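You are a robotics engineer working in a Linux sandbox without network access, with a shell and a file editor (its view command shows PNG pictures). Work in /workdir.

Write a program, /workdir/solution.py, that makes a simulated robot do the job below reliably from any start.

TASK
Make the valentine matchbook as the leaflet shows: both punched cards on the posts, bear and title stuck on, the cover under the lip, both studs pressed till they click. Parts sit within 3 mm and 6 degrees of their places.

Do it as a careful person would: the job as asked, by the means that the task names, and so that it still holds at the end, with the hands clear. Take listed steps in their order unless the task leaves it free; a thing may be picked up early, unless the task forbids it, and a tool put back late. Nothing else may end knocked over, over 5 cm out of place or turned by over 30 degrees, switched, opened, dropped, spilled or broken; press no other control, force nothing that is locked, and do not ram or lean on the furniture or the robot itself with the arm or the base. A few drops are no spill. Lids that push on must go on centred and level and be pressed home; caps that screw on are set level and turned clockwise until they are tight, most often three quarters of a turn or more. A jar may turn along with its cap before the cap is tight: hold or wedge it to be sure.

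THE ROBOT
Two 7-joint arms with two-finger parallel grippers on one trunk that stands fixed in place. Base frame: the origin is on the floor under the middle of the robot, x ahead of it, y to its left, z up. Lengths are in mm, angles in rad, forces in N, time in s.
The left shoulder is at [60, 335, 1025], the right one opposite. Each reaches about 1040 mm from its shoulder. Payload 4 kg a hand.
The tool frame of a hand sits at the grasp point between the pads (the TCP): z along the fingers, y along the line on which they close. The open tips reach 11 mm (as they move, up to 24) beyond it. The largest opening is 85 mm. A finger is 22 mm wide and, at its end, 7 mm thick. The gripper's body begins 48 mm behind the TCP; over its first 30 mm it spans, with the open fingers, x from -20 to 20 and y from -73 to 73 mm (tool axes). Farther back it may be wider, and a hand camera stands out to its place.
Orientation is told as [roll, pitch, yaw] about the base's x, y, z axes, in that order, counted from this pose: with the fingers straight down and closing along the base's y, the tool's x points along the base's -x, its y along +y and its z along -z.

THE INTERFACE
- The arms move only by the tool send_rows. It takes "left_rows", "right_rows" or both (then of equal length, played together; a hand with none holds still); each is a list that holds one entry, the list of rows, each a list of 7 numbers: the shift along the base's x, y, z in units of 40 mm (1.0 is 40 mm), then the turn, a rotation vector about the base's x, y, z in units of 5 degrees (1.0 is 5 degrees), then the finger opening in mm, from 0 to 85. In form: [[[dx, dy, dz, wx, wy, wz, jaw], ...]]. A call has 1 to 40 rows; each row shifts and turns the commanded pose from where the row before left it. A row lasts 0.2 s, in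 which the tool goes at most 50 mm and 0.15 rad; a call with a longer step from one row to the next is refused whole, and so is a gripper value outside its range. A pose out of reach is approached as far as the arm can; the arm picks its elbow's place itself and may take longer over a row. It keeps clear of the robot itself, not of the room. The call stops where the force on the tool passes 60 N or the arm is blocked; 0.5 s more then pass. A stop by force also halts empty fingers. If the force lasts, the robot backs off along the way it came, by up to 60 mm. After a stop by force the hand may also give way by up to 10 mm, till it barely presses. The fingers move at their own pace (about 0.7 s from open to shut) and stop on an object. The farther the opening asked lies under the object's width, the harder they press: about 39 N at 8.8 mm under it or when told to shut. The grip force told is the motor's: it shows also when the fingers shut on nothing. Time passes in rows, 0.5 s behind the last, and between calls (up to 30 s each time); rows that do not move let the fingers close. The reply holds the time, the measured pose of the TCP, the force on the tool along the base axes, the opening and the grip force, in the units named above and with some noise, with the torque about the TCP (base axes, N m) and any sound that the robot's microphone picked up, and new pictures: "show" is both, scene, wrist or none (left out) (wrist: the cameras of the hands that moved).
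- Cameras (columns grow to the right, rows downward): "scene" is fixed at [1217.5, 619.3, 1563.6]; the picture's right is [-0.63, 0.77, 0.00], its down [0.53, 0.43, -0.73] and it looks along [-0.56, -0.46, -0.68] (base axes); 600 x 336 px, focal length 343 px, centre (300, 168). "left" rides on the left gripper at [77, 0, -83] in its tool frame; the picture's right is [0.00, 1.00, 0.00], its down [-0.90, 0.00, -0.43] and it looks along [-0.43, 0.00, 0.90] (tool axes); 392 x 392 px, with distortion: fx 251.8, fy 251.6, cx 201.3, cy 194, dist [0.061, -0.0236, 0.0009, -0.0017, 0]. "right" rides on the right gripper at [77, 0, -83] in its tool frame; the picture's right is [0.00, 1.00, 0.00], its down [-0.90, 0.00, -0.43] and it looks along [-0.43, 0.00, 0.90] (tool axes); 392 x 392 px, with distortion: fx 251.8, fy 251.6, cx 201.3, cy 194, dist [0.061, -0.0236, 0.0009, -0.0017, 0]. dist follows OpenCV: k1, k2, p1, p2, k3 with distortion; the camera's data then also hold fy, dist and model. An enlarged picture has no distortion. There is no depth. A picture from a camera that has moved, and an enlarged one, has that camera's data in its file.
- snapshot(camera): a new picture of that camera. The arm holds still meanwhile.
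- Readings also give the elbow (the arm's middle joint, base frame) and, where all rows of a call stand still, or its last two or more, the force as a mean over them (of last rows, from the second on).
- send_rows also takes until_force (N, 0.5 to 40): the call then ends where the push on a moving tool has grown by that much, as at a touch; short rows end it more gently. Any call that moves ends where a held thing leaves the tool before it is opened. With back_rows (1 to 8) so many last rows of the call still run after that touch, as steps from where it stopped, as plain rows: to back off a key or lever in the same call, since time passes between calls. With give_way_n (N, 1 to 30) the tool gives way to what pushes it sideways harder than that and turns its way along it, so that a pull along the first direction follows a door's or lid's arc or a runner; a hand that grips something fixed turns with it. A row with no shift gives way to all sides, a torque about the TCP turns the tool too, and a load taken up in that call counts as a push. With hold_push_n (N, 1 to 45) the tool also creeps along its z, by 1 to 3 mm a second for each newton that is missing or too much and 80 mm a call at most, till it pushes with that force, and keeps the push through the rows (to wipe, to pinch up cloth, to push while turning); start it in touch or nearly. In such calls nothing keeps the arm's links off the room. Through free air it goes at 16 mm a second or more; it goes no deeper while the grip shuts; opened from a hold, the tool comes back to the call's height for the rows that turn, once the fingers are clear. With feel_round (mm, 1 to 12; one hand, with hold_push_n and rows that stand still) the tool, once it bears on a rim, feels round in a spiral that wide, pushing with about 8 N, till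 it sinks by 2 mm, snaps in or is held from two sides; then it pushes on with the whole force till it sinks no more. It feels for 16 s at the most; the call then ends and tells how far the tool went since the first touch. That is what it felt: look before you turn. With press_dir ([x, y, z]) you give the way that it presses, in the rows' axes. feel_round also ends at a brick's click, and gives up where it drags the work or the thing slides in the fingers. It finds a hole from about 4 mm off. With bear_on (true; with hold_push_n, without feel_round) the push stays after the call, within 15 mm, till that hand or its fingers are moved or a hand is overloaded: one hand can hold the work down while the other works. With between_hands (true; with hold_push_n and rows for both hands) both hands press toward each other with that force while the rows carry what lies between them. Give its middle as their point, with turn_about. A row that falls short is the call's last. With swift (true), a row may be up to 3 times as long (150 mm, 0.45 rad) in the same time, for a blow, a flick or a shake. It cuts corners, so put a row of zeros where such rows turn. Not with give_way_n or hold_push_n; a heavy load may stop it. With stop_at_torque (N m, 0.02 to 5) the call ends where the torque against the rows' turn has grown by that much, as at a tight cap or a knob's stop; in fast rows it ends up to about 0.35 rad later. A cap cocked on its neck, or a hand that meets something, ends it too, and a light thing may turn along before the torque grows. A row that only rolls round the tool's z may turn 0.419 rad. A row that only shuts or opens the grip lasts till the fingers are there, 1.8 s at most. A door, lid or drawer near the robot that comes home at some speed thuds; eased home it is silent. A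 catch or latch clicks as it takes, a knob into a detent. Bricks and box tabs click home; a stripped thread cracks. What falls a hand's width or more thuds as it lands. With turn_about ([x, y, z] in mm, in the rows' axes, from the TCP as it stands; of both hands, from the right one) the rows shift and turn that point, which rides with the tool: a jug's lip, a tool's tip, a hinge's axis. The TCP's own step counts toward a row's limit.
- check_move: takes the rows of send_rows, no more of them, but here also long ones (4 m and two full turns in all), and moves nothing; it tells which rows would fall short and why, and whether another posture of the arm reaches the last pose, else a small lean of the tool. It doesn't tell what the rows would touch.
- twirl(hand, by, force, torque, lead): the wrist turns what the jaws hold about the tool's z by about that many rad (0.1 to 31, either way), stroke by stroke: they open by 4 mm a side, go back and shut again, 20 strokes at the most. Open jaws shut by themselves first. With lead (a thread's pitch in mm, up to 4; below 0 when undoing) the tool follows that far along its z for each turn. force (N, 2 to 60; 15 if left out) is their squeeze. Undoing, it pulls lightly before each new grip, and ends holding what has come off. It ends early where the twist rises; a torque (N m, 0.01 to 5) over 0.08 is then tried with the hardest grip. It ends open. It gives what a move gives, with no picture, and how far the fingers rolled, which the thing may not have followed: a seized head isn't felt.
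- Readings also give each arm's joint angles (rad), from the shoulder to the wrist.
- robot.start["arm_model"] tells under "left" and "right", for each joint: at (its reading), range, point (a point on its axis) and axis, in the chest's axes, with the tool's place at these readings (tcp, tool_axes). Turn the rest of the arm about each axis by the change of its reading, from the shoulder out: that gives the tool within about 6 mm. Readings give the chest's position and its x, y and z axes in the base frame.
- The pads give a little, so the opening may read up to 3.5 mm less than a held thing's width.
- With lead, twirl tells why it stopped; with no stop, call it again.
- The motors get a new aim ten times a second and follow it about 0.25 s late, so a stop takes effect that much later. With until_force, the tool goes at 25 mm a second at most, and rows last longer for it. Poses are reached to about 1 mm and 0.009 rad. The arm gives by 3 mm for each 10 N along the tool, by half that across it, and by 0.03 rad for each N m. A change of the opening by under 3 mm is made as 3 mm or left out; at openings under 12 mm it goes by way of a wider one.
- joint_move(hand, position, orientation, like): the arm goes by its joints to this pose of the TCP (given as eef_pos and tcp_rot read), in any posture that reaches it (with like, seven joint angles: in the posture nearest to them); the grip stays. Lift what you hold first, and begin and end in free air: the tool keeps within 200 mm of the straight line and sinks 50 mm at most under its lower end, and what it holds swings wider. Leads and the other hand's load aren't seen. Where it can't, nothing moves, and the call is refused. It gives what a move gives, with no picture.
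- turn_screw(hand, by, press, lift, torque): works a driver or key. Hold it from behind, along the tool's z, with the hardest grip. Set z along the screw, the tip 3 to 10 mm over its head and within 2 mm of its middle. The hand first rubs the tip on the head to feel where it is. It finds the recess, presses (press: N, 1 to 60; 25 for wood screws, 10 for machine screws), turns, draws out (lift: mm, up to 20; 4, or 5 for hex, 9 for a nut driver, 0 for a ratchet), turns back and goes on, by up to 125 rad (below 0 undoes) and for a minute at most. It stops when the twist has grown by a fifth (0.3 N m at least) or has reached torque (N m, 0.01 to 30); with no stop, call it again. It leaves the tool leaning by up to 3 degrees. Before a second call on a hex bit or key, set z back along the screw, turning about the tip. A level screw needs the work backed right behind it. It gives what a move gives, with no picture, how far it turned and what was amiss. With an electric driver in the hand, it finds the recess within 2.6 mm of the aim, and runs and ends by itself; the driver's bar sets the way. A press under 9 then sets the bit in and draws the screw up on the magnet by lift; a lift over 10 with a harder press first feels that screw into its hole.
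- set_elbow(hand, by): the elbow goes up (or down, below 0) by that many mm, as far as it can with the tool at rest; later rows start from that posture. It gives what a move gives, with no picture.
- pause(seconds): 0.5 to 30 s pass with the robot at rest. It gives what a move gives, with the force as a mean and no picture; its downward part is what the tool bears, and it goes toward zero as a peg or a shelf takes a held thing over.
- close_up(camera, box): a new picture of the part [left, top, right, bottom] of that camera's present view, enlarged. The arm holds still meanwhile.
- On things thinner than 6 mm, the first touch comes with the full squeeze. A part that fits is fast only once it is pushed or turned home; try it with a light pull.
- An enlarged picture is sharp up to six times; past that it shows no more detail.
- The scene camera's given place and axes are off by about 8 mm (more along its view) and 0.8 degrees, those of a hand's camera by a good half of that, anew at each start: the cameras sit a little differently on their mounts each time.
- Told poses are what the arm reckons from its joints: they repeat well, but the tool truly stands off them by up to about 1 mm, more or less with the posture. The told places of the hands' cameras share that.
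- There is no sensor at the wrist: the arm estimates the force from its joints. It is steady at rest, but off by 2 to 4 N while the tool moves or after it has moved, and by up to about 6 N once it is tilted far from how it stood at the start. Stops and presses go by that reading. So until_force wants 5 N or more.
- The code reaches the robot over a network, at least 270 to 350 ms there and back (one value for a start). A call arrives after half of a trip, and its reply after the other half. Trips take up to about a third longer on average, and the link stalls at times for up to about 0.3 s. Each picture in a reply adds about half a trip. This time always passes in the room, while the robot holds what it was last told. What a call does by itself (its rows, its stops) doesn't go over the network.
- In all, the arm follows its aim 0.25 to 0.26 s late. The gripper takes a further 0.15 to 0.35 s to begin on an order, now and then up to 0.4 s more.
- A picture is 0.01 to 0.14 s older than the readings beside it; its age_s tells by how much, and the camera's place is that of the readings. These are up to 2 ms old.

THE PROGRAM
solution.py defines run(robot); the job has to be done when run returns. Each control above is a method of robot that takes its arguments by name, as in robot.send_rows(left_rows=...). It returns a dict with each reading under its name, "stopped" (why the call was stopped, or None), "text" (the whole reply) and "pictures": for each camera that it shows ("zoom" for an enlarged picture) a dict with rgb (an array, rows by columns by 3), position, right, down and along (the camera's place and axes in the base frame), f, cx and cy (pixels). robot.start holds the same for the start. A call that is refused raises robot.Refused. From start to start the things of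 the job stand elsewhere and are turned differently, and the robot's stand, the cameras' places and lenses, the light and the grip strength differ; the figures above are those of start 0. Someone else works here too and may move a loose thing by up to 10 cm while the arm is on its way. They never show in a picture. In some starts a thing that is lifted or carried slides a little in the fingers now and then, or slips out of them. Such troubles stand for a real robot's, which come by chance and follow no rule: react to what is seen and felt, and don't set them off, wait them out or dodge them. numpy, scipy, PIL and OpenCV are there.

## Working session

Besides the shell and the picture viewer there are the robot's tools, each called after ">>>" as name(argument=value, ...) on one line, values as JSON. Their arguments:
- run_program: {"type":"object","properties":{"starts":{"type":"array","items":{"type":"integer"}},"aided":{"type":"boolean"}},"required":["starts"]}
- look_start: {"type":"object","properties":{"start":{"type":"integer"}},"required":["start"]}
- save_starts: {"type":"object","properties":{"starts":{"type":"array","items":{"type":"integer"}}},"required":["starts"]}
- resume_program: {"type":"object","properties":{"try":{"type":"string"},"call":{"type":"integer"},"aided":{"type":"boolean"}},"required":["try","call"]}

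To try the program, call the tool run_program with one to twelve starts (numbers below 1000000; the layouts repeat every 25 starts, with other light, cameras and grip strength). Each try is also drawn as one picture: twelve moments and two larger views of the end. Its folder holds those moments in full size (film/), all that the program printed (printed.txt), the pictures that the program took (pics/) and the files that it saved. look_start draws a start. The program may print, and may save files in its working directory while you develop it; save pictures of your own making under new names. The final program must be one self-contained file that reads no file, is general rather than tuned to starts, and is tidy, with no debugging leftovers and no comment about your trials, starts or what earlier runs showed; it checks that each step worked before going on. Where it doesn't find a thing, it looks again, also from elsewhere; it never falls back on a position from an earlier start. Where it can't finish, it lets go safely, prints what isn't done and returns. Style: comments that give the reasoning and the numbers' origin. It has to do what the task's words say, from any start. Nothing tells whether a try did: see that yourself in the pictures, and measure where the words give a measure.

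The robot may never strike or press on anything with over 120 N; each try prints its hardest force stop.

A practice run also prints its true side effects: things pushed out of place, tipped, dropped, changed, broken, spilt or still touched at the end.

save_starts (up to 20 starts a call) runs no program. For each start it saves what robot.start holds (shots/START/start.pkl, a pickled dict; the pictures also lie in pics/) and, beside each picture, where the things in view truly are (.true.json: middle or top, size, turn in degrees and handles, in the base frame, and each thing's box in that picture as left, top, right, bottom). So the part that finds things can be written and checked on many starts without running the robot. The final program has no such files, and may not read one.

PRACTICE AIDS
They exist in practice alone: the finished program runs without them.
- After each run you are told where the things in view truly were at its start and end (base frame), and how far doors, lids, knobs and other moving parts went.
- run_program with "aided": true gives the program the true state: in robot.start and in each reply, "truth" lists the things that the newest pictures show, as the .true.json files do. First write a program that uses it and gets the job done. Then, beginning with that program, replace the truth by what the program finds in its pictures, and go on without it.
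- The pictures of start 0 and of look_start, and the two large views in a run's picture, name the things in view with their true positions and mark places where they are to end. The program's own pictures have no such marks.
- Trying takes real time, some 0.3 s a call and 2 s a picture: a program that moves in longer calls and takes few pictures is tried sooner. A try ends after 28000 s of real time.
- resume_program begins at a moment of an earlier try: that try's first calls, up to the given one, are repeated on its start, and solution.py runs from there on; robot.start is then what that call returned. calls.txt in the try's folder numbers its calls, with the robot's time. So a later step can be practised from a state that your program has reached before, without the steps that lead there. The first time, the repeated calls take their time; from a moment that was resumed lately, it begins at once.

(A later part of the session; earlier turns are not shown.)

```bash
cd /workdir && cat src/d_parts.py src/e_folds.py
```

```text
PITCH = 4.5     # a card is threaded holes first: at this slope they reach the bottom with the finger tips


class Parts(Bench):
    """Taking the flat parts from their beds and putting them on the book."""

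    def __init__(self, robot):
        super().__init__(robot)
        self.parts = [Part("blue card", CARD, bed=(35, 185), place=(0, 2, 1.2)),
                      Part("pink card", CARD, bed=(35, -245), place=(0, 2, 2.4)),
                      Part("bear", BEAR, bed=(-60, 168), place=(0, -7.5, 4.8)),
                      Part("title", TITLE, bed=(-60, -265), place=(0, -35, 9))]

    def find_book(self, picture, outline=WRAP, height=0.0):
        """Measure the wrap anew: it lies loose and creeps when it is touched."""
        frame, agree = fit(picture, picture.red(), raised(self.book, height), outline, 3, vec(5, 5, 0.2, 0.05, 0.05, 3))
        log("book", raised(frame, -height).seen_from(self.board), agree.sum())
        if agree.sum() < 25:
            raise Failure("the wrap is no longer where it was")
        self.book = Frame(vec(*frame.origin[:2], self.book.origin[2]), frame.level().axes)

    def choose_grip(self, part, grips, depth, place):
        """The first of these grips (arm, point, axes) that is free both at the part and at its place."""
        for arm, point, axes in grips:
            poses = [pinch(f(point), f.axes @ axes, part.width, depth) for f in (part.frame, place)]
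            if all(self.free(arm, raised(pose, up), part.width + 12) for pose in poses for up in (0, 25)):
                return arm, point, axes
        raise Failure(f"no hand can carry the {part.name} from where it lies")

    def locate(self, arm, part):
        picture = arm.zoom(part.frame(part.outline.corners), margin=12)
        frame, score = search(picture, picture.red(), part.frame, (10, 10), part.outline, range(-8, 9, 4), step=1, rim=4)
        frame, agree = fit(picture, picture.red(), frame, part.outline, 3, vec(9, 9, 0.3, 0.1, 0.1, 9))
        log("locate", part.name, frame.seen_from(self.board), score, agree.mean())
        if score < 0.5 or agree.mean() < 0.45:
            return False
        part.frame = frame.level()
        part.face = flatten(picture, picture.rgb[..., 1], part.frame, *np.round(part.half), 0.5)
        return True

    def take(self, part, grips, depth, place):
        """Pinch a part by its edges and lift it. Gives the arm and the part's frame in the tool's."""
        part.frame = self.board.moved(vec(*part.bed, part.outline.thickness + 1))
        arm, point, axes = self.choose_grip(part, grips, depth, place)

        def pose():
            return pinch(part.frame(point), part.frame.axes @ axes, part.width, depth)

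        self.travel(arm, raised(pose(), 25), jaw=part.width + 12)
        if not self.locate(arm, part):
            raise Failure(f"the {part.name} is not on its bed")
        arm.lower(pose(), 8, 3, 0)
        arm.grip(part.width - 3)
        log("gripped", arm.side, point, arm.reading("grip_width"), arm.reading("grasp_force"), arm.tool.origin - pose().origin)
        held = part.frame.seen_from(arm.tool)
        arm.shift(25 * UP, speed=8)
        return arm, held

    # ------------------------------------------------------------ cards

    def card_grips(self):
        """With the camera over the holes; upright if the reach allows, else leant toward the shoulder."""
        for lean, y in itertools.product((0, 10, 20, 30, 40), (-10, -20, -33)):
            yield self.right, vec(0, y, 0), orient(-90, lean, -90)
            yield self.left, vec(0, y, 0), orient(-90, lean, 90)

    @staticmethod
    def see_card(picture, guess, freedom):
        image = picture.likeness(plane_grid(guess.moved((0, 22, 0)), 20, 12, 2))
        frame, agree = fit(picture, image, guess, CARD, 2, freedom)
        log("card", frame.seen_from(guess), rotvec(frame.seen_from(guess).axes), agree.mean())
        return frame

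    def thread_card(self, part):
        def place(height, back=0.0):
            """The card with its holes' upper rims at this height over the posts' feet."""
            return self.book.moved((0, 43 - back, height), (-PITCH, 0, 0)).moved((0, -41, 0))

        def look():
            return arm.zoom(self.book([(x, y, 4) for x in (-35, 35) for y in (15, 82)]), margin=5)

        arm, held = self.take(part, self.card_grips(), 3.8, place(POST_TOP))
        for _ in range(6):
            # High up the card hides the wrap, and its edges show against the dark mat.
            self.travel(arm, carrying(held, place(45)))
            card = held.carried_by(arm.tool)
            held = self.see_card(arm.zoom(card(CARD.corners)), card, vec(1, 3, 1, 2, 1, 1)).seen_from(arm.tool)
            # Just short of the posts, one picture holds both them and the holes.
            arm.lower(carrying(held, place(POST_TOP + 3, back=14)), 6, 0)
            picture = look()
            self.find_book(picture)
            held = self.see_card(picture, held.carried_by(arm.tool), vec(2, 3, 0.05, 0.05, 0.5, 1)).seen_from(arm.tool)
            arm.lower(carrying(held, place(POST_TOP + 2)), 5, 3, 1.5, 0)
            log("above", self.book.local(held.carried_by(arm.tool)(0, 41, 0)))
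            arm.shift(-4.5 * UP, speed=1)
            card = self.see_card(look(), held.carried_by(arm.tool), vec(2, 0.1, 0.05, 5, 0.5, 1))
            log("holes", self.book.local(card(0, 41, 0)))
            if self.book.local(card(0, 41, 0))[2] < POST_TOP - 0.7:
                break
            arm.shift(10 * UP, speed=3)
        else:
            raise Failure(f"the {part.name} does not go onto the posts")
        arm.grip(part.width + 7)
        arm.shift(25 * UP, speed=8)
        picture = arm.zoom(self.book([(x, y, 0) for x in (-35, 35) for y in (-46, 82)]), margin=5)
        self.find_book(picture)
        self.see_card(picture, self.book.moved(part.place), vec(2, 3, 1, 5, 1, 2))
        return arm

    # ------------------------------------------------------------ stickers

    @staticmethod
    def see_print(picture, part, guess):
        """Find a sticker near a guess by its own print, whatever lies behind it. Gives frame and correlation."""
        half, best = np.round(part.half), (guess, -1.0)
        shape = paint(part.outline.corners, half.max(), 0.5, 0)
        cut = (2 * (half.max() - half)).astype(int)
        mask = shape[cut[0]:len(shape) - cut[0], cut[1]:len(shape) - cut[1]].astype(np.float32)
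        for yaw in np.arange(-12, 12.1, 0.75):
            around = guess.moved((0, 0, 0), yaw * UP)
            flat = flatten(picture, picture.rgb[..., 1], around, *half + 8, 0.5)
            score = cv2.matchTemplate(flat, part.face, cv2.TM_CCOEFF_NORMED, mask=mask)
            i, j = np.unravel_index(np.nan_to_num(score).argmax(), score.shape)
            if score[i, j] > best[1]:
                best = (around.moved((i / 2 - 8, j / 2 - 8, 0)), float(score[i, j]))
        log("print", best[0].seen_from(guess), best[1])
        return best

    def stick(self, part, hold, spot, book_outline, book_height):
        """The right hand brings a sticker. Its glue clings to fingers, so the left pins it down before they open."""
        def place():
            return self.book.moved(part.place)

        def look():
            picture = arm.zoom(self.book([(x, y, 8) for x in (-35, 35) for y in (-53, 82 - 4 * book_height)]), margin=5)
            self.find_book(picture, book_outline, book_height)
            return picture

        gap = 1.6                           # the finger tips reach 1.2 mm under the sticker
        grips = [(self.right, vec(0, hold, 0), orient(-90, 45, -90))]
        arm, held = self.take(part, grips, part.outline.thickness + 1.2, place())
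        self.travel(arm, carrying(held, raised(place(), 12)))
        self.travel(self.left, posed(CORNER, self.book.axes @ PRESSER, place()(-20, spot + 40, 30)), jaw=0)
        held = self.see_print(look(), part, held.carried_by(arm.tool))[0].seen_from(arm.tool)
        arm.lower(carrying(held, place()), 8, 4, gap)
        log("lowered", place().local(held.carried_by(arm.tool).origin), arm.reading("ft_force"))
        self.left.lower(posed(CORNER, self.book.axes @ PRESSER, place()(0, spot, gap)), 12, 2)
        self.left.press(4, step=1)
        log("pinned", place().local(self.left.tool(CORNER)), self.left.reading("ft_force"), arm.reading("ft_force"))
        arm.grip(part.width + 10)
        arm.shift(self.book.axes @ vec(0, -15, 25), speed=5)
        hinges(arm.robot, "pinned")
        self.left.press(3, step=1)
        log("pressed", place().local(self.left.tool(CORNER)), self.left.reading("ft_force"))
        hinges(arm.robot, 'pressed')
        self.left.ease()
        self.left.shift(15 * UP, speed=3)
        self.left.shift(self.book.axes @ vec(-20, 40, 10))
        self.see_print(look(), part, place())


LIP_END = Outline(box(-35, 35, 50, 82), 1.0)


class Flap:
    """A narrow strip and a panel that hinge on one end of the back, and the hand that folds them.

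    Pushing on the panel bends the inner crease alone, and card springs back. So each crease is first
    overbent by itself: the inner one by pushing, the outer one by pinching the panel and swinging it.
    """

    def __init__(self, book, arm, side, strip, x, edge):
        self.book, self.arm, self.side, self.strip, self.x, self.edge = book, arm, side, strip, x, edge

    def step(self, inner, outer, along, roll, pitch, opening, off=0.5, outside=0.0):
        """Pose and opening that put the outer finger's tip `along` the panel, `off` its outer face.

        inner and outer are the creases' angles; the wrist leans outward by roll, toward the robot by pitch.
        """
        a, c = np.radians(inner), np.radians(inner + outer)
        out = 52 + self.strip * np.cos(a) + along * np.cos(c) + off * np.sin(c)
        up = -0.5 + self.strip * np.sin(a) + along * np.sin(c) - off * np.cos(c)
        axes = self.book.axes @ turn(vec(-self.side * roll, 0, 0)) @ orient(180, pitch, 180)
        anchor = vec(self.edge, -self.side * (opening / 2 + outside), tip(opening))
        return posed(anchor, axes, self.book(self.x, self.side * out, up)), opening

    def play(self, steps, speed):
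        try:
            self.arm.play([self.step(*step) for step in steps], speed)
        except Slip:                        # the flap stays between the fingers, so folding can go on
            self.arm.play([self.step(*steps[-1])], speed)
        hinges(self.arm.robot, str(steps[-1][:2]))


class Folds(Parts):
    def fold_cover(self):
        left, right = self.left, self.right
        cover = Flap(self.book, right, -1, 7, 0, 0)
        hold = posed(CORNER, self.book.axes @ PRESSER, self.book(0, 46, 2.4))
        self.travel(left, raised(hold, 15), jaw=0, height=25)
        left.lower(hold, 8, 2)
        if not left.press(6, depth=16):
            raise Failure("the left hand does not get a hold on the book")
        start = cover.step(0, 0, 93, 45, 0, 30, 3.7)[0]
        self.travel(right, raised(start, 30), jaw=30)
        self.find_book(right.zoom(self.book(WRAP.corners)))
        cover.book = self.book
        right.lower(cover.step(0, 0, 93, 45, 0, 30, 3.7)[0], 6, 0)
        cover.play([(0, 0, 85, 45, 0, 30, 4)], 3)
        cover.play([(3, 3, 84.5, 45, 0, 30, 4), (8, 7, 83, 45, 0, 30, 3), (17, 13, 78, 45, 0, 30, 2)]
                   + [(inner, 10, 75, 45, 0, 30) for inner in (35, 50, 65, 80, 95, 108, 118)], 8)
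        cover.play([(105, 7, 75, 40, 5, 30), (95, 7, 75, 30, 10, 30), (85, 5, 75, 15, 20, 30), (77, 3, 75, 10, 30, 30)], 8)
        cover.play([(77, 3, 75, 10, 30, opening) for opening in (20, 10, 0, 0, 0)], 3)
        cover.play([(inner, 80 - inner, 75, 10, 30, 0) for inner in (60, 40, 20, 0, -22)], 2)
        cover.play([(-22, angle + 22, 75, 90 - angle, 30, 0) for angle in (88, 94)], 8)
        cover.play([(inner, 94 - inner, 75, -4, 30, 0) for inner in (0, 20, 35, 50)], 2)
        cover.play([(50, 44, 75, -4, 30, opening) for opening in (10, 20, 30)], 3)
        cover.play([(56, 56, 72, 5, 20, 30), (62, 62, 68, 25, 10, 30), (70, 70, 65, 45, 0, 30),
                    (76, 76, 65, 45, 0, 30, 2)], 8)
        cover.play([(76, 76, 65, 45, 0, opening, 2) for opening in (20, 10, 0)], 3)
        left.shift(8 * UP, speed=3, rest=0)
        left.shift(self.book.axes @ vec(-20, 30, 30), speed=10)
        cover.play([(85, 85, 65, 45, 0, 0, 4), (90, 90, 62, 45, 0, 0, 7)], 5)
        if not right.press(10, depth=24):
            raise Failure("the right hand does not get the cover down")
        log("cover held", self.book.local(right.tool(0, 7, tip(0))), right.reading("ft_force"))
        hinges(right.robot, "cover down")

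    def fold_lip(self, over=(118, 85)):
        left = self.left
        lip = Flap(self.book, left, 1, 8, -22, -11)
        self.travel(left, raised(lip.step(0, 0, 32, 40, 30, 30, 4)[0], 25), jaw=30, height=35)
        self.find_book(left.zoom(self.book(LIP_END.corners), margin=15), LIP_END)
        lip.book = self.book
        left.lower(lip.step(0, 0, 28, 40, 30, 30, 4)[0], 8, 3, 0)
        lip.play([(0, 0, 18.5, 40, 30, 30, 4.3)], 3)
        lip.play([(3, 3, 18, 40, 30, 30, 3.5), (10, 8, 17, 40, 30, 30, 2.5), (22, 12, 15, 40, 30, 30, 1.5)]
                 + [(inner, 8, 13, 40, 30, 30) for inner in (42, 57, 72, 87, 102, over[0])], 3)
        lip.play([(95, 7, 13, 30, 30, 30), (85, 5, 12, 20, 30, 30), (77, 3, 11, 10, 30, 30)], 3)
        lip.play([(77, 3, 11, 10, 30, opening) for opening in (20, 10, 0, 0, 0)], 3)
        lip.play([(inner, 80 - inner, 11, 10, 30, 0) for inner in (60, 40, 20, 0)] + [(0, over[1], 11, 90 - over[1], 30, 0)], 2)
        lip.play([(inner, over[1] - inner, 11, 90 - over[1], 30, 0) for inner in (20, 35, 50)], 2)
        lip.play([(50, over[1] - 50, 11, 90 - over[1], 30, opening) for opening in (10, 20, 30)], 3)
        lip.play([(56, 56, 12, 10, 30, 30), (62, 62, 13, 25, 30, 30), (70, 70, 13, 40, 30, 30)], 3)
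        lip.play([(76, 76, 8, 42, 30, 30, 0.5, 7), (81, 81, 9, 45, 30, 30, 0.5, 7)], 1.5)
        lip.play([(81, 81, 9, 45, 30, opening, 0.5, 7) for opening in (25, 20, 15, 10, 0, 0, 0)], 3)
        lip.play([(85, 85, 9, 40, 30, 0, 0.5, 7)], 1)
        if not left.press(4, depth=14):
            raise Failure("the left hand does not get the lip down")
        log("lip held", self.book.local(left.tool(-11, -7, tip(0))), left.reading("ft_force"))
        hinges(left.robot, "lip down")
```

```bash
cd /workdir && cat src/f_studs.py; cat dev/e1.py dev/dbg.py dev/build.sh dev/off.py
```

```text
# ---------------------------------------------------------------- studs

# A stud's frame lies in the middle of its head, z pointing away from the pin. Rims: radius and height.
HEAD = np.array([radius * heading(a) + z * UP for radius, z in ((7, -5), (7, 2), (5.4, 5)) for a in range(0, 360, 15)])
PIN = 11.0                                  # from the head's middle to the pin's point
ROUND = np.array([heading(a)[:2] for a in range(0, 360, 15)]).T
HOLDER = Outline(box(-7, 7, -7, 7), 8.5, holes=[(0, 0, 1.75)], spacing=1)
SOCKET = Outline([1.3 * heading(a)[:2] for a in range(0, 360, 20)], 0.0)
PINCHED = Outline([np.clip(7 * heading(a)[:2], (-7, -6.2), (7, 6.2)) for a in range(0, 360, 10)], 7.0)
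LIP_TOP = 7.8
OVERHEAD = 36                               # at this lean the camera looks straight down on a stud in the fingers


def red_blobs(redness, pixel):
    """Patches of a stud's size, as (row, column) pairs. The higher levels part it from the lip or the title."""
    for level in (0.15, 0.23, 0.31):
        count, labels, stats, _ = cv2.connectedComponentsWithStats((redness > level).astype(np.uint8))
        for k in range(1, count):
            if stats[k, 4] * pixel ** 2 > 60 and stats[k, 2:4].max() * pixel < 24:
                yield np.argwhere(labels == k)


def silhouette(picture, point, reach):
    """How far the head within reach of a point extends in 24 directions, in pixels."""
    pixel = picture.pixel_size(point)
    for blob in red_blobs(picture.redness(), pixel):
        blob = blob[:, ::-1] + 0.5
        if np.linalg.norm(blob.mean(0) - picture.pixels(point)) * pixel < reach:
            return (blob @ ROUND).max(0) + 0.3
    raise Failure("no stud is to be seen where one should be")


def fit_stud(views, guess, freedom):
    """Fit the head to (picture, silhouette) pairs. Gives its frame and the mean misfit in mm."""
    def moved(c):
        return Frame(guess.origin + c[:3], turn(c[3:]) @ guess.axes)

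    def errors(c):
        return np.concatenate([((p.pixels(moved(c)(HEAD)) @ ROUND).max(0) - extent) * p.pixel_size(guess.origin)
                               for p, extent in views])

    change = np.zeros(6)
    for weigh in (lambda r: r / 3, tamed):
        change = least_squares(lambda c: np.r_[weigh(errors(c) / 0.3), c / freedom], change, method="lm").x
    return moved(change), np.abs(errors(change)).mean()


def brassiness(picture, stud):
    """0.2 or more where the stud's pin shows, about 0 on the table."""
    green, blue = (picture.sample(picture.rgb[..., k], stud(np.outer(np.linspace(6, 10, 9), -UP))) for k in (1, 2))
    return np.median(np.nan_to_num((green - blue) / (green + blue + 20)))


def pin_at(held, axes, point):
    """The pose near these axes in which the held stud stands upright with its point there."""
    return posed(held(0, 0, -PIN), turn(np.degrees(np.cross(axes @ held.axes[:, 2], UP))) @ axes, point)


class Studs(Folds):
    """The studs lie about, standing or toppled. They are first stood in the holders, out of the hands' way."""

    def __init__(self, robot):
        super().__init__(robot)
        self.parked = {}                    # holder's place -> frame of the stud in it
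        self.book_top = 0.0
        self.strays = []                    # points at which other studs were seen

    def obstacles(self, but):
        """What stands on the board, as boxes; a stud at `but` is left out."""
        boxes = [(-37, 37, -147, 100, 1, 0), (-37, 37, -54, 54, self.book_top, 0), (-25, 25, 36, 50, POST_TOP, 0)]
        boxes += [(x - 7, x + 7, y - 7, y + 7, HOLDER_TOP, 0) for x, y in HOLDERS]
        boxes += [(x - w, x + w, y - h, y + h, 4, 0) for (x, y), (w, h) in ((p.bed, p.half) for p in self.parts)]
        for point in self.strays + [stud.origin for stud in self.parked.values()]:
            x, y, z = self.board.local(point)
            if np.linalg.norm(point - but) > 13:
                boxes.append((x - 8, x + 8, y - 8, y + 8, z + 9, 0))
        return boxes

    def survey(self):
        """Look over the board and the table round it for red things of a stud's size."""
        self.strays = []
        for y in (-190, 70):
            picture = self.overview(y)
            plane = self.board.moved((-15, y, -5))
            for blob in red_blobs(flatten(picture, picture.redness(), plane, 150, 230, 1.0), 1.0):
                point = plane(*blob.mean(0) - (150, 230), 0)
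                known = self.strays + [stud.origin for stud in self.parked.values()]
                if all(np.linalg.norm((point - other)[:2]) > 13 for other in known):
                    self.strays.append(point)
        log("strays", *[self.board.local(p) for p in self.strays])

    def overview(self, y):
        self.travel(self.right, self.viewpoint(self.right, self.board(0, y, 0), -20, 360, 10, 180, aside=25), jaw=85)
        return self.right.snapshot()

    def inspect(self, point):
        """How a stud lies, from a view from above and one from the side."""
        arm, views = self.right, []
        toward = bearing(arm.shoulder - point)
        for yaw in (toward, toward + 90):
            self.travel(arm, self.viewpoint(arm, point, yaw, 160, 30, toward, aside=25), jaw=85)
            picture = arm.zoom(point, 30)
            views.append((picture, silhouette(picture, point, 20)))
        rated = []
        for tilt, rest in [((0, 0, 0), PIN), ((180, 0, 0), 5)] + [(90 * heading(a), 7) for a in range(0, 360, 60)]:
            stud, error = fit_stud(views, Frame(point, turn(tilt)), vec(20, 20, 20, 0.01, 0.01, 30))
            # The outline hardly tells up from down. The pin does, and is hidden only under a standing stud.
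            pin = 0.08 if rest == PIN else np.clip(max(brassiness(p, stud) for p, _ in views), 0, 0.2)
            rated.append((error - pin, error, rest, stud))
        log("rated", np.array([r[0] for r in rated]))
        _, error, rest, stud = min(rated, key=lambda entry: entry[0])
        if error > 0.6:
            raise Failure("the red thing is not a stud")
        # Two views give the height to 2 mm only; the surface that it rests on gives it better.
        ground = self.board.local(stud.origin)[2] - rest
        off = min((level - ground for level in (TABLE, MAT, 0)), key=abs)
        stud = fit_stud(views[:1], raised(stud, off if abs(off) < 4 else 0), vec(5, 5, 0.01, 0.01, 0.01, 5))[0]
        log("stud", self.board.local(stud.origin), stud.axes[:, 2], "error", error, "ground", ground)
        return stud

    @staticmethod
    def stud_grip(stud, axes):
        """A standing stud is held down to its head's underside, any other with the tips 1.5 mm off the ground."""
        upness = stud.axes[2, 2]
        return pinch(stud.origin, axes, 14, 4.5 if upness > 0.7 else 3.5 if upness < -0.7 else 5.5)

    def stud_moves(self, stud, holder):
        """Free moves (arm, axes at the stud, pose and stud's frame at the end): into a holder, else to lie on the mat.

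        The hand turns a stud by a quarter turn at most, as it goes from leaning 60 degrees one way to 30 the other.
        """
        def fits(pose):
            return all(self.free(arm, raised(pose, up), opening, boxes, 0.5) for up, opening in ((0, 14), (0, 24), (25, 24)))

        boxes, upness, head = self.obstacles(stud.origin), stud.axes[2, 2], bearing(stud.axes[:, 2])
        around = [self.board.yaw - 90 + a for a in sorted(range(-180, 180, 15), key=abs)]
        if upness > 0.7:
            grips = [(yaw, lean, 0) for lean in (OVERHEAD, 15, 50) for yaw in around]
        elif upness < -0.7:
            grips = [] if holder else [(yaw, lean, dip) for lean, dip in ((60, 90), (20, 0)) for yaw in around]
        elif holder:
            grips = [(head, 60, 90)]
        else:
            grips = [(head + flip, lean, 0) for lean in (0, 20, -20, 40, -35, 60) for flip in (0, 180)]
        ends = [holder(0, 0, 8)] if holder else [self.board(-72, y, MAT + 7) for y in (-70, -10, 50)]
        for arm, (yaw, lean, dip) in itertools.product((self.right, self.left), grips):
            grip = self.stud_grip(stud, orient(yaw, lean, yaw))
            held = stud.seen_from(grip)
            for end, end_yaw in itertools.product(ends, around) if fits(grip) else ():
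                pose = posed(held.origin, orient(end_yaw, lean - dip, end_yaw), end)
                lowest = self.board.local(pose(hand_balls(24)[:, :3]))[:, 2].min()
                pose = raised(pose, max(0, MAT + 1.5 - lowest))
                if fits(pose):
                    yield arm, grip.axes, pose, Frame(end, pose.axes @ held.axes)

    def plan_stud(self, stud, holder):
        """A move into the holder, else one after which there is such a move, else any into the open."""
        by_the_mat = (move for move in self.stud_moves(stud, None) if any(self.stud_moves(move[3], holder)))
        for move in itertools.chain(self.stud_moves(stud, holder), by_the_mat, self.stud_moves(stud, None)):
            log("plan", move[0].side, move[0].lean_and_yaw(move[1]), move[0].lean_and_yaw(move[2].axes), self.board.local(move[3].origin))
            return move
        raise Failure("no hand can take the stud as it lies")

    @staticmethod
    def see_stud(picture, guess, spread, reach=8.0):
        """Correct a stud's place sideways, and a lying one's bearing. A poor outline leaves the guess as it is."""
        freedom = vec(spread, spread, 0.01, 0.01, 0.01, 5 if abs(guess.axes[2, 2]) < 0.7 else 0.01)
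        stud, error = fit_stud([(picture, silhouette(picture, guess.origin, reach))], guess, freedom)
        log("see stud", stud.origin - guess.origin, rotvec(stud.axes @ guess.axes.T), error)
        return stud if error < 0.7 else guess

    def pick_stud(self, arm, stud, axes):
        """Gives the stud's frame in the tool's."""
        self.travel(arm, raised(self.stud_grip(stud, axes), 22), jaw=24, height=30)
        stud = self.see_stud(arm.zoom(stud.origin, 22), stud, 5)
        arm.lower(self.stud_grip(stud, axes), 8, 3, 0)
        held = stud.seen_from(arm.tool)
        held.origin[1] = 0                  # the fingers bring it to the middle
        width = arm.grip(0)
        log("stud gripped", width, arm.tool.origin - self.stud_grip(stud, axes).origin)
        if not 11 < width < 15.5:
            raise Slip("the fingers did not get the stud")
        arm.shift(20 * UP, speed=6)
        return held

    def peer(self, arm, held, axes, hole):
        """Hold the stud short of a hole so that one picture shows both. Gives it and the stud's frame in the tool's."""
        pose = pin_at(held, axes, hole - 24 * heading(bearing(axes[:, 0])) + 5 * UP)
        self.travel(arm, raised(pose, 8), height=30)
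        arm.lower(pose, 4, 0)
        stud = held.carried_by(arm.tool)
        picture = arm.zoom([hole, stud.origin], 13)
        if axes[2, 0] > 0:                  # only from above does its rim show between the fingers
            rim = Frame(stud(0, 0, 2), turn(arm.tool.yaw * UP))
            # In the fingers' shadow it is darker than all around it, as well as redder.
            red, green = picture.red(), picture.rgb[..., 1]
            seen, agree = fit(picture, np.minimum(red - 1.6 * green, 0) - 0.7 * green, rim, PINCHED, 3,
                              vec(2, 0.15, 0.01, 0.01, 0.01, 0.01))
            log("held stud", seen.seen_from(rim).origin, agree.mean()); keep("peer", picture, rim=rim)
            held = Frame(stud.origin + seen.origin - rim.origin, stud.axes).seen_from(arm.tool)
        truth(arm.robot, "press stud", cam=arm.side)
        return picture, held

    def park(self, arm, held, axes, holder):
        def depth():
            return -holder.local(held.carried_by(arm.tool)(0, 0, -PIN))[2]

        picture, held = self.peer(arm, held, axes, holder.origin)
        holder, agree = fit(picture, picture.red(), holder, HOLDER, 3.5, vec(4, 4, 0.2, 0.01, 0.01, 3))
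        log("holder", holder.seen_from(self.board), agree.mean())
        arm.lower(pin_at(held, axes, holder.origin), 4, 2.5, 1.5)
        arm.press(4, step=2.5, depth=10)
        log("in holder", depth(), arm.reading("ft_force"))
        if depth() < 2:
            arm.send([], rest=3, hold_push_n=5, feel_round=4, press_dir=[0, 0, -1])
            log("felt round", depth(), arm.reading("ft_force"))
        arm.ease()
        arm.grip(24)
        arm.shift(22 * UP, speed=6)
        stud = Frame(holder(0, 0, HOLDER_FLOOR - HOLDER_TOP + PIN))
        truth(arm.robot, "press stud", cam=arm.side)
        return self.see_stud(arm.zoom(stud.origin, 22), stud, 3, reach=4)

    def stand_up(self, point):
        """Bring the stud near this point into a free holder."""
        spot = next(spot for spot in HOLDERS if spot not in self.parked)
        holder = self.board.moved((*spot, HOLDER_TOP))
        for _ in range(4):
            stud = self.inspect(point)
            self.strays = [other for other in self.strays if np.linalg.norm(other - stud.origin) > 13]
            arm, axes, pose, end = self.plan_stud(stud, holder)
            if arm is self.left:
                self.rest(self.right)
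            held = self.pick_stud(arm, stud, axes)
            if end.axes[2, 2] > 0.7:
                self.parked[spot] = self.park(arm, held, pose.axes, holder)
            else:
                self.travel(arm, raised(pose, 15), height=30)
                arm.lower(pose, 5, 0)
                arm.grip(20)
                arm.send([], rest=5)        # let it come to rest between the fingers
                arm.shift(22 * UP, speed=6)
            if arm is self.left:
                self.rest(arm)
            if spot in self.parked:
                return
            point = end.origin
        raise Failure("the stud does not stay as it is put")

    def gather_studs(self, count):
        self.survey()
        for point in list(self.strays):
            if len(self.parked) < count:
                self.stand_up(point)

    def fasten(self, x):
        """Press a stud from a holder into the post at x."""
        def point():
            return socket.local(held.carried_by(arm.tool)(0, 0, -PIN))

        arm, axes = self.right, self.book.axes @ orient(-90, OVERHEAD, -90)
        held = self.pick_stud(arm, self.parked.pop(min(self.parked)), axes)
        for _ in range(4):
            picture, held = self.peer(arm, held, axes, self.book(x, 43, LIP_TOP))
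            socket, score = search(picture, -picture.red(), self.book.moved((x, 43, POST_TOP)), (5, 5), SOCKET, [0], 0.1, 0.7)
            log("socket", self.book.local(socket.origin), score)
            snaps = self.shared["snaps"]
            arm.lower(pin_at(held, axes, socket.origin), 5, 3.5, 2.5)
            log("over socket", point())
            arm.press(5, depth=16)
            log("entered", point(), arm.reading("ft_force"))
            if point()[2] < -0.5:
                arm.press(22)
                log("pressed", point(), arm.reading("ft_force"))
            arm.ease()
            if self.shared["snaps"] > snaps:
                arm.grip(24)
                arm.shift(22 * UP, speed=6)
                return
            arm.shift(10 * UP, speed=3)
        raise Failure("the stud does not click into its post")
def job(robot):
    j=Studs(robot); _T[0]=j.shared; blue,pink,bear,title=j.parts
    j.set_up(); checkpoint(j,'setup')
    j.gather_studs(2); truth(robot,'press stud',cam='right'); j.rest(j.right); checkpoint(j,'parked')
    arm=j.thread_card(blue)
    if arm is j.left: j.rest(arm)
    arm=j.thread_card(pink)
    checkpoint(j,'pink')
    j.stick(bear,-8,17,WRAP,0); truth(robot,'punched','bear',cam='right')
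    checkpoint(j,'bear')
    j.fold_cover(); checkpoint(j,'cover')
    j.fold_lip(); j.right.ease(); j.right.shift(15*UP,speed=4); checkpoint(j,'lip')
    j.fasten(18); hinges(robot,'stud 1'); j.left.ease(); j.left.shift(20*UP,speed=4); j.left.shift(j.book.axes@vec(-20,40,20)); hinges(robot,'left off'); checkpoint(j,'stud1')
    j.fasten(-18); hinges(robot,'stud 2'); checkpoint(j,'stud2'); robot.pause(seconds=20); hinges(robot,'waited')
    j.stick(title,0,3,CLOSED,7); truth(robot,'title','press stud',cam='right')
    hinges(robot,'title'); j.rest(j.left); j.rest(j.right); robot.pause(seconds=20); hinges(robot,'end')


def _fmt(v):
    if isinstance(v, Frame): return f"<{np.round(v.origin,2).tolist()} y{v.yaw:.2f} t{np.degrees(np.arccos(min(1,abs(v.axes[2,2])))):.1f}>"
    if isinstance(v, np.ndarray): return str(np.round(v,2).tolist())
    if isinstance(v, (float,np.floating)): return f"{v:.2f}"
    return str(v)
_T=[None]
def log(*a):
    t=_T[0]['reply']['time_s'] if _T[0] else ''
    with open('log.txt','a') as f: f.write(f"{t} "+' '.join(_fmt(v) for v in a)+'\n')
def truth(robot,*names,r=None,cam='scene'):
    r=r or robot.snapshot(camera=cam); out=[]
    for t in r.get('truth',[]):
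        if any(n in t['name'] for n in names):
            nm=t['name'].replace('matchbook ','').replace('padded ','').replace('punched ','')
            out.append(f"{nm}:{t['now']}" if 'now' in t else f"{nm}:{[int(v) for v in t['centre']]} y{t['yaw']} t{t['tilt']}")
    log('   TRUE',' | '.join(sorted(out)))
import json as _json
def _enc(v):
    if isinstance(v,Frame): return {'F':[v.origin.tolist(),v.axes.tolist()]}
    if isinstance(v,np.ndarray): return {'A':v.tolist()}
    return v
def _dec(v):
    if isinstance(v,dict) and 'F' in v: return Frame(v['F'][0],np.array(v['F'][1]))
    if isinstance(v,dict) and 'A' in v: return np.array(v['A'])
    return v
def checkpoint(j,name):
    st={'name':name,'time':j.shared['reply']['time_s'],'job':{k:_enc(v) for k,v in vars(j).items() if isinstance(v,(Frame,np.ndarray,float,int))},
        'parked':[[list(k),_enc(v)] for k,v in getattr(j,'parked',{}).items()],
        **{a.side:{k:_enc(getattr(a,k)) for k in('mount','bias','jaw','aim')} for a in(j.left,j.right)},
        'lens':{a.side:{k:(v.tolist() if isinstance(v,np.ndarray) else v) for k,v in a.lens.items() if k!='rgb'} for a in(j.left,j.right)}}
    with open('state.jsonl','a') as f: f.write(_json.dumps(st)+'\n')
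    log('CHECKPOINT',name)
def restore(robot,cls,st):
    if not robot.start.get('pictures'): robot.start['pictures']={}
    for s in('left','right'): robot.start['pictures'][s]=dict(st['lens'][s],rgb=np.zeros((392,392,3),np.uint8))
    j=cls(robot); _T[0]=j.shared
    for k,v in st['job'].items(): setattr(j,k,_dec(v))
    for a in(j.left,j.right):
        for k,v in st[a.side].items(): setattr(a,k,_dec(v))
    j.parked={tuple(k):_dec(v) for k,v in st.get('parked',[])}
    return j
def hinges(robot,tag=''):
    r=robot.snapshot(camera='scene'); T={t['name']:t for t in r.get('truth',[])}
    for c in('left','right'):
        if not all('matchbook wrap '+n in T for n in('spine','front cover','foot fold','lip')):
            T.update({t['name']:t for t in robot.snapshot(camera=c).get('truth',[])})
    g=lambda n:T.get('matchbook wrap '+n,{}).get('now'); w=T.get('matchbook wrap',{})
    log(f"   HINGE {tag} spine {g('spine')} cover {g('front cover')} foot {g('foot fold')} lip {g('lip')} | {w.get('centre')} y{w.get('yaw')} t{w.get('tilt')}")
def log_reply(arm,reply):
    extra=[l for l in reply['text'].split('\n') if l and not l.startswith(('time_s','left_','right_','chest','left joints allow','right joints allow'))]
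    q=np.degrees(arm.reading('joint angles')); lim=np.array([175,126,175,145,175,117,175])
    if (np.abs(q)>lim-8).any() or q[3]<12: extra.append('NEAR LIMIT')
    if extra: log('   REPLY',arm.side,' / '.join(extra)[:330],'q',np.degrees(arm.reading('joint angles')).round(),'tool',arm.tool.origin)

def run(robot):
    import traceback
    try: job(robot)
    except Exception: log('CRASH',' | '.join(l.strip() for l in traceback.format_exc().split('\n') if l.strip() and not set(l.strip())<=set('~^'))[-600:]); print('CRASH')
_K=[0]
def keep(tag,picture,**kw):
    import pickle; _K[0]+=1; t=_T[0]['reply']['time_s']
    pickle.dump((picture.data,picture.arm.mount,picture.arm.bias,{k:_enc(v) for k,v in kw.items()}),open(f'k{t:06.1f}_{tag}.pkl','wb'))
#!/bin/bash
# build.sh [experiment] [run checkpoint]: the latter two embed a saved state and print the call to resume from
cd /workdir; cat src/*.py dev/dbg.py ${1:-dev/e1.py} > solution.py
if [ -n "$2" ]; then python3 - "$2" "$3" <<'P'
import sys,json,glob,re
d=glob.glob(f'/workdir/runs/{sys.argv[1]}*')[0]
st=[s for s in map(json.loads,open(d+'/state.jsonl')) if s['name']==sys.argv[2]][-1]
open('/workdir/solution.py','a').write(f'\nSTATE={st!r}\n')
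print(d,st['time']); print(''.join(l for l in open(d+'/calls.txt') if f"{st['time']}" in l)[:400])
P
fi
python3 -m py_compile solution.py && python3 -m pyflakes solution.py 2>/dev/null; true
import glob,json,re,os,types
for _f in sorted(glob.glob('/workdir/src/*.py')): exec(compile(open(_f).read(),_f,'exec'))
exec(open('/workdir/dev/dbg.py').read())
def log(*a): print(*[_fmt(v) for v in a])
def load(f,mount=np.zeros(6),bias=np.zeros(3)):
    f=f.replace('.png','').replace('.json','')
    j=json.load(open(f+'.json')); p={k:(np.array(v,float) if isinstance(v,list) else v) for k,v in j.items()}
    p['rgb']=cv2.imread(f+'.png')[:,:,::-1].copy()
    return Picture(p,types.SimpleNamespace(mount=np.array(mount,float),bias=np.array(bias,float)))
def ortho(p,frame,hx,hy,step):
    g=plane_grid(frame,hx,hy,step)
    return np.nan_to_num(np.stack([p.sample(p.rgb[...,k],g) for k in range(3)],-1)).astype(np.uint8)
def save(f,im): cv2.imwrite(f,np.ascontiguousarray(np.asarray(im)[:,:,::-1]))
def mounts(d):
    return [np.array(eval(re.search(r'mount (\[.*?\])',l).group(1))) for l in open(d+'/log.txt') if ' mount ' in l]
def draw(p,pts,col=(0,255,0),im=None,k=2):
    im=cv2.resize(p.rgb.astype(np.uint8),None,fx=k,fy=k,interpolation=cv2.INTER_CUBIC) if im is None else im
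    for u in p.pixels(np.atleast_2d(pts)): cv2.circle(im,(int((u[0]*k-.5)*16),int((u[1]*k-.5)*16)),16,col,-1,cv2.LINE_AA,4)
    return im
def kept(f):
    import pickle; d,m,b,kw=pickle.load(open(f,'rb'))
    return Picture(d,types.SimpleNamespace(mount=m,bias=b)),{k:_dec(v) for k,v in kw.items()}
def fake(board,cls=None):
    r={'pictures':{'left':{},'right':{}}}
    for s in('left','right'): r.update({s+'_eef_pos':np.zeros(3),s+'_tcp_rot':np.zeros(3)})
    j=(cls or Studs)(types.SimpleNamespace(start=r)); j.board=j.book=Frame(board); return j
```

View /workdir/start0/pics/000_scene.png

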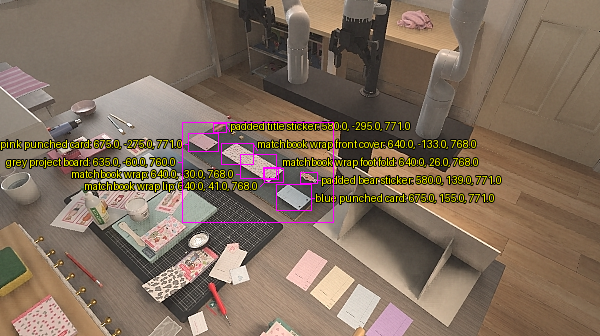

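View /workdir/dev/leaf34.png

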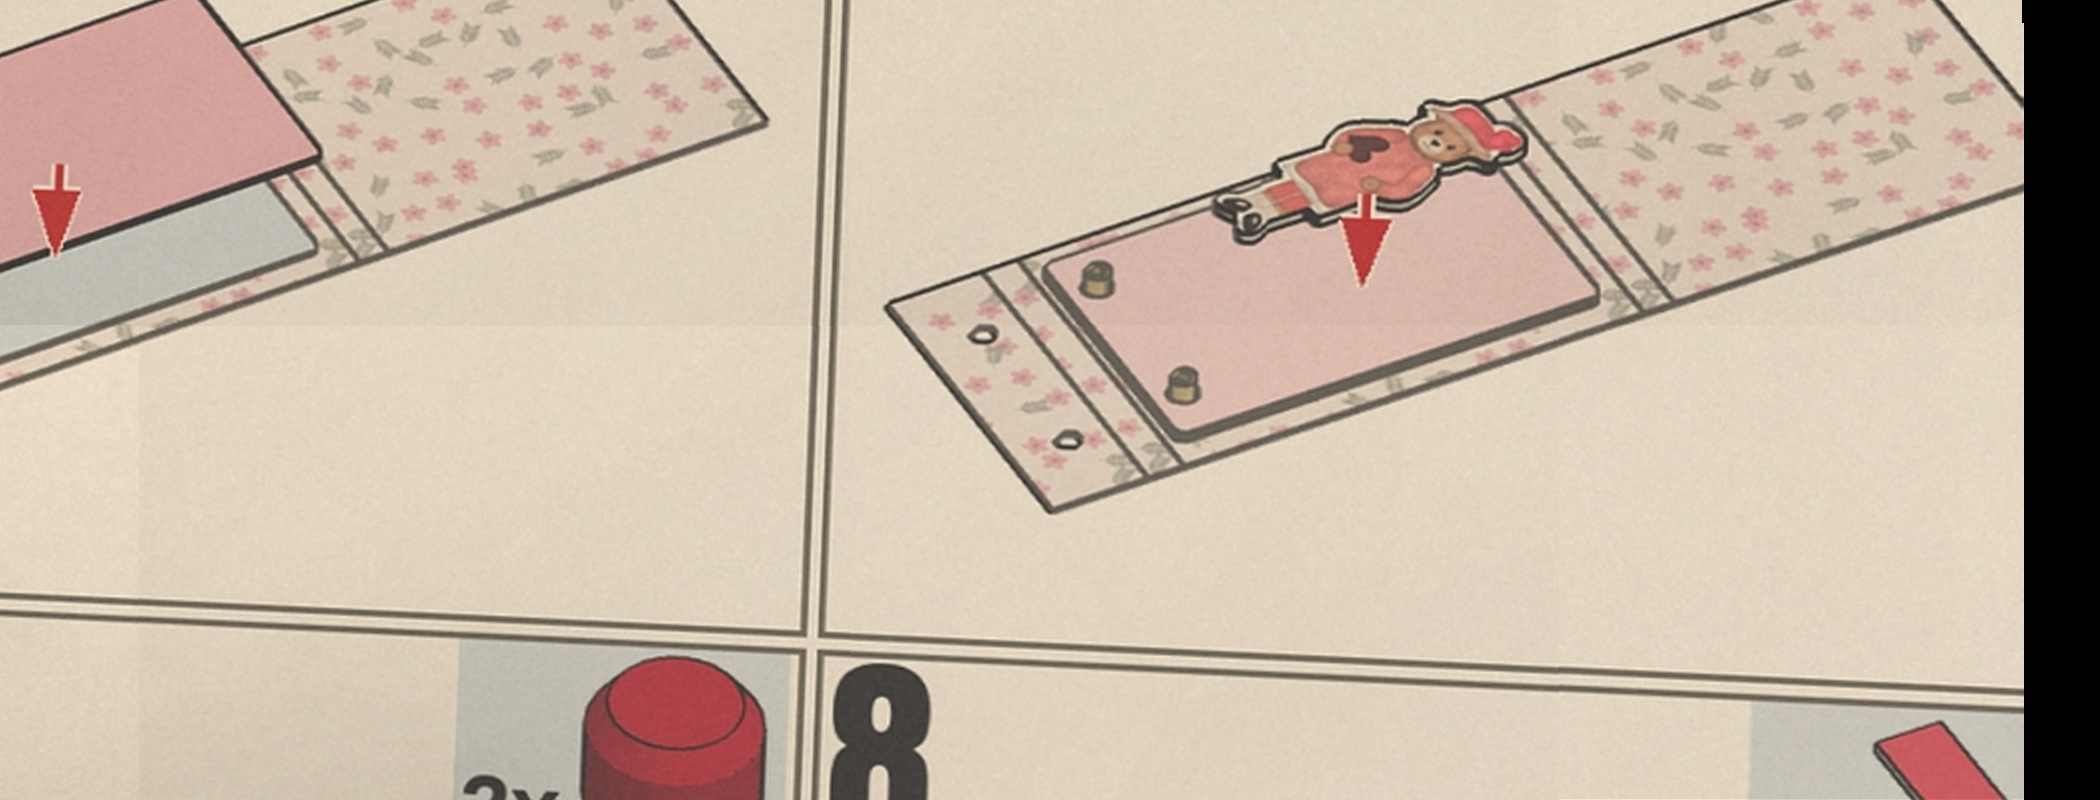

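```bash
cd /workdir && ls runs | tail -8; ls runs/034_start1 | head -30; cat runs/034_start1/log.txt | cut -c1-200 | tail -90
```

```text
033_start17
033_start8
034_start1
034_start17
034_start8
035_start0
035_start17
035_start8
calls.txt
film
film.png
log.txt
pics
printed.txt
solution.py
state.jsonl
283.8 card <[0.56, -0.36, -0.12] y-0.00 t0.6> [-0.06, -0.63, -0.0] 0.76
288.3 book <[-0.39, 0.46, -0.27] y0.10 t0.0> 77
288.3 card <[-0.35, 0.41, 0.03] y-0.09 t0.2> [0.01, -0.16, -0.09] 0.49
294.4 above [-0.5, 43.25, 7.67]
296.5 card <[0.26, -0.1, -0.0] y0.04 t0.7> [0.69, -0.13, 0.04] 0.57
296.5 holes [-0.47, 42.89, 4.48]
301.2 book <[-0.66, 0.22, -0.29] y0.21 t0.0> 112
301.2 card <[-0.38, -0.28, -0.44] y-0.16 t0.1> [0.01, 0.13, -0.16] 0.86
301.2 CHECKPOINT pink
304.7 locate bear <[-59.87, 168.85, 4.29] y0.58 t0.0> 0.87 0.89
312.1 gripped right [0.0, -8.0, 0.0] 24.80 17.20 [-0.51, 0.41, 0.4]
322.4 book <[-0.15, 0.32, -0.11] y0.21 t0.0> 79
322.4 print <[-0.5, 0.5, -0.0] y-0.00 t0.0> 0.89
327.5 lowered [0.45, 0.37, 2.19] [0.9, -0.9, -2.0]
339.1 pinned [0.0, 17.21, -0.3] [-6.5, -3.0, 6.0] [2.1, -1.3, -3.0]
347.4 pressed [0.31, 16.84, -0.72] [-7.4, -1.0, 12.0]
351.9 book <[0.13, 0.24, -0.03] y0.18 t0.0> 76
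351.9 print <[0.01, 0.5, 0.0] y-0.75 t0.0> 0.89
351.9    TRUE bear sticker:[640, -37, 773] y179.0 t0 | blue card:[640, -28, 770] y-180.0 t0 | pink card:[639, -28, 771] y-180.0 t0
351.9 CHECKPOINT bear
369.4 book <[-0.06, 0.57, 0.01] y0.18 t0.0> 166
375.4    HINGE (0, 0) spine 0.7 cover 0.5 foot 0.1 lip -0.0 | [640.0, -30.0, 768.0] y-180.0 t0
382.6    HINGE (118, 10) spine 119.3 cover 9.1 foot 0.1 lip -0.0 | [640.0, -30.0, 768.0] y-180.0 t0
386.4    HINGE (77, 3) spine 78.8 cover 2.6 foot 0.1 lip -0.0 | [640.0, -30.0, 768.0] y-180.0 t0
389.8    HINGE (77, 3) spine 82.9 cover -2.4 foot 0.1 lip -0.0 | [640.0, -30.0, 768.0] y-180.0 t0
393.7    HINGE (-22, 102) spine -2.2 cover 82.9 foot 0.1 lip -0.0 | [640.0, -30.0, 768.0] y-180.0 t0
396.3    REPLY right NEAR LIMIT q [67.0, 53.0, 61.0, 96.0, 127.0, -34.0, -168.0] tool [628.1, -80.6, 865.3]
396.3    HINGE (-22, 116) spine -2.3 cover 97.2 foot 0.1 lip -0.0 | [640.0, -30.0, 768.0] y-180.0 t0
399.3    HINGE (50, 44) spine 40.3 cover 54.6 foot 0.1 lip -0.0 | [640.0, -30.0, 768.0] y-180.0 t0
402.3    REPLY right NEAR LIMIT q [71.0, 56.0, 67.0, 94.0, 122.0, -38.0, -167.0] tool [627.7, -64.0, 868.4]
402.3    HINGE (50, 44) spine 39.1 cover 57.1 foot 0.1 lip -0.0 | [640.0, -30.0, 768.0] y-180.0 t0
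406.5    HINGE (76, 76) spine 70.4 cover 82.1 foot 0.1 lip -0.0 | [640.0, -30.0, 768.0] y-180.0 t0
409.6    HINGE (76, 76) spine 70.2 cover 81.7 foot 0.1 lip -0.0 | [640.0, -30.0, 768.0] y-180.0 t0
416.1    HINGE (90, 90) spine 82.5 cover 94.0 foot 0.2 lip -0.0 | [640.0, -30.0, 768.0] y-179.0 t0
429.7 cover held [0.97, 5.65, 4.26] [-2.0, -2.9, 12.8]
429.7    HINGE cover down spine 85.9 cover 95.4 foot 0.4 lip -0.0 | [640.0, -30.0, 768.0] y-180.0 t0
429.7 CHECKPOINT cover
433.9 book <[0.28, 3.11, -0.03] y-0.01 t0.0> 61
441.1    HINGE (0, 0) spine 86.3 cover 94.9 foot 0.4 lip -0.0 | [640.0, -29.0, 768.0] y-180.0 t0
446.9    HINGE (118, 8) spine 86.5 cover 94.8 foot 115.0 lip 7.4 | [640.0, -29.0, 768.0] y-180.0 t0
450.0    HINGE (77, 3) spine 86.6 cover 94.7 foot 77.1 lip 2.2 | [640.0, -29.0, 768.0] y-180.0 t0
453.4    HINGE (77, 3) spine 86.6 cover 94.6 foot 70.6 lip 9.6 | [640.0, -29.0, 768.0] y-180.0 t0
457.2    HINGE (0, 85) spine 86.7 cover 94.5 foot -0.7 lip 85.5 | [640.0, -29.0, 768.0] y-180.0 t0
460.2    HINGE (50, 35) spine 86.8 cover 94.4 foot 38.8 lip 46.6 | [640.0, -29.0, 768.0] y-180.0 t0
463.4    HINGE (50, 35) spine 86.9 cover 94.4 foot 40.9 lip 47.7 | [640.0, -29.0, 768.0] y-180.0 t0
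467.4    HINGE (70, 70) spine 86.9 cover 94.3 foot 61.3 lip 84.5 | [640.0, -29.0, 768.0] y-180.0 t0
469.9    HINGE (81, 81) spine 87.0 cover 94.3 foot 85.3 lip 75.0 | [640.0, -29.0, 768.0] y-180.0 t0
473.2    HINGE (81, 81) spine 87.0 cover 94.2 foot 80.9 lip 77.4 | [640.0, -29.0, 768.0] y-180.0 t0
475.9    HINGE (85, 85) spine 87.1 cover 94.2 foot 85.2 lip 76.7 | [640.0, -29.0, 768.0] y-180.0 t0
482.0 lip held [-22.05, 43.27, 5.03] [-2.9, -2.4, 3.8]
482.0    HINGE lip down spine 87.2 cover 94.1 foot 89.9 lip 96.1 | [641.0, -29.0, 768.0] y-180.0 t0
486.5 CHECKPOINT lip
490.4 see stud [0.48, 0.51, -0.0] [-0.0, -0.0, 0.0] 0.25
498.0 stud gripped 13.60 [0.02, 0.24, 0.51]
499.9 see stud [-0.56, -0.35, -0.0] [-0.0, -0.0, 0.0] 0.24
499.9    TRUE red press stud:[565, -189, 770] y81.0 t0 | red press stud:[565, -236, 790] y48.0 t0
506.6 see stud [1.02, 0.43, 0.0] [-0.0, 0.0, -0.0] 0.43
506.6    TRUE red press stud:[659, -6, 789] y48.0 t0
506.6 socket [19.6, 42.2, 6.6] 0.91
512.0 over socket [-0.0, 0.0, 2.26]
519.4 entered [0.48, 0.03, -2.22] [1.0, -1.2, 4.7]
528.7    REPLY right heard: snap q [29.0, 62.0, 32.0, 67.0, 108.0, -68.0, -66.0] tool [659.9, 11.8, 805.6]
528.7 pressed [1.07, 0.9, -3.27] [0.3, -1.6, 14.6]
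535.1    HINGE stud 1 spine None cover 95.4 foot 91.2 lip 93.4 | [641.0, -29.0, 768.0] y-180.0 t0
543.3 CHECKPOINT stud1
545.9 see stud [1.08, 0.31, -0.0] [-0.0, -0.0, 0.0] 0.25
553.6 stud gripped 13.60 [-0.33, 0.63, -0.17]
555.5 see stud [-1.21, 0.23, -0.0] [-0.0, -0.0, 0.0] 0.26
555.5    TRUE red press stud:[566, -189, 790] y81.0 t2 | red press stud:[659, 15, 780] y48.0 t0
562.0 see stud [-0.81, 1.25, -0.0] [-0.0, 0.0, -0.0] 1.01
562.0    TRUE red press stud:[623, -7, 789] y80.0 t2 | red press stud:[659, 15, 780] y48.0 t0
562.0 socket [-17.6, 42.6, 6.6] 0.87
567.3 over socket [-0.62, 0.14, 2.19]
576.6 entered [0.2, 0.67, -1.7] [-0.5, -1.8, 7.1]
582.2    REPLY right heard: snap q [31.0, 59.0, 30.0, 76.0, 107.0, -65.0, -62.0] tool [624.0, 12.6, 804.7]
582.2 pressed [0.97, 1.16, -2.98] [-2.2, -1.9, 13.3]
588.4    HINGE stud 2 spine None cover 93.8 foot 100.7 lip 77.2 | [643.0, -27.0, 768.0] y179.0 t0
588.4 CHECKPOINT stud2
593.5 locate title <[-58.62, -264.22, 3.15] y-0.06 t0.0> 0.93 1.00
601.0 gripped right [0.0, 0.0, 0.0] 56.10 17.90 [0.14, -0.39, -0.19]
609.4 book <[3.43, 7.16, 0.03] y-0.62 t0.0> 51
609.4 print <[0.0, 0.0, 0.0] y-0.00 t0.0> 0.86
614.4 lowered [0.4, 0.17, 2.21] [-0.2, -0.4, 0.1]
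624.1 pinned [0.36, 2.63, 1.23] [-3.6, -2.8, 6.9] [0.0, -0.9, -2.6]
635.9 pressed [1.51, 0.73, -2.48] [-2.9, -5.9, 11.3]
640.4 book <[2.49, 7.21, -0.38] y-1.06 t0.0> 72
640.4 print <[1.0, 1.5, 0.0] y0.00 t0.0> 0.87
640.4    TRUE red press stud:[625, 21, 780] y80.0 t0 | red press stud:[661, 20, 780] y47.0 t0 | title sticker:[643, -57, 777] y179.0 t1
647.2 rest left [-54.0, 32.0, -75.0, 77.0, 30.0, 93.0, 74.0]
651.1 rest right [26.0, 22.0, 59.0, 78.0, 162.0, -90.0, -60.0]
```

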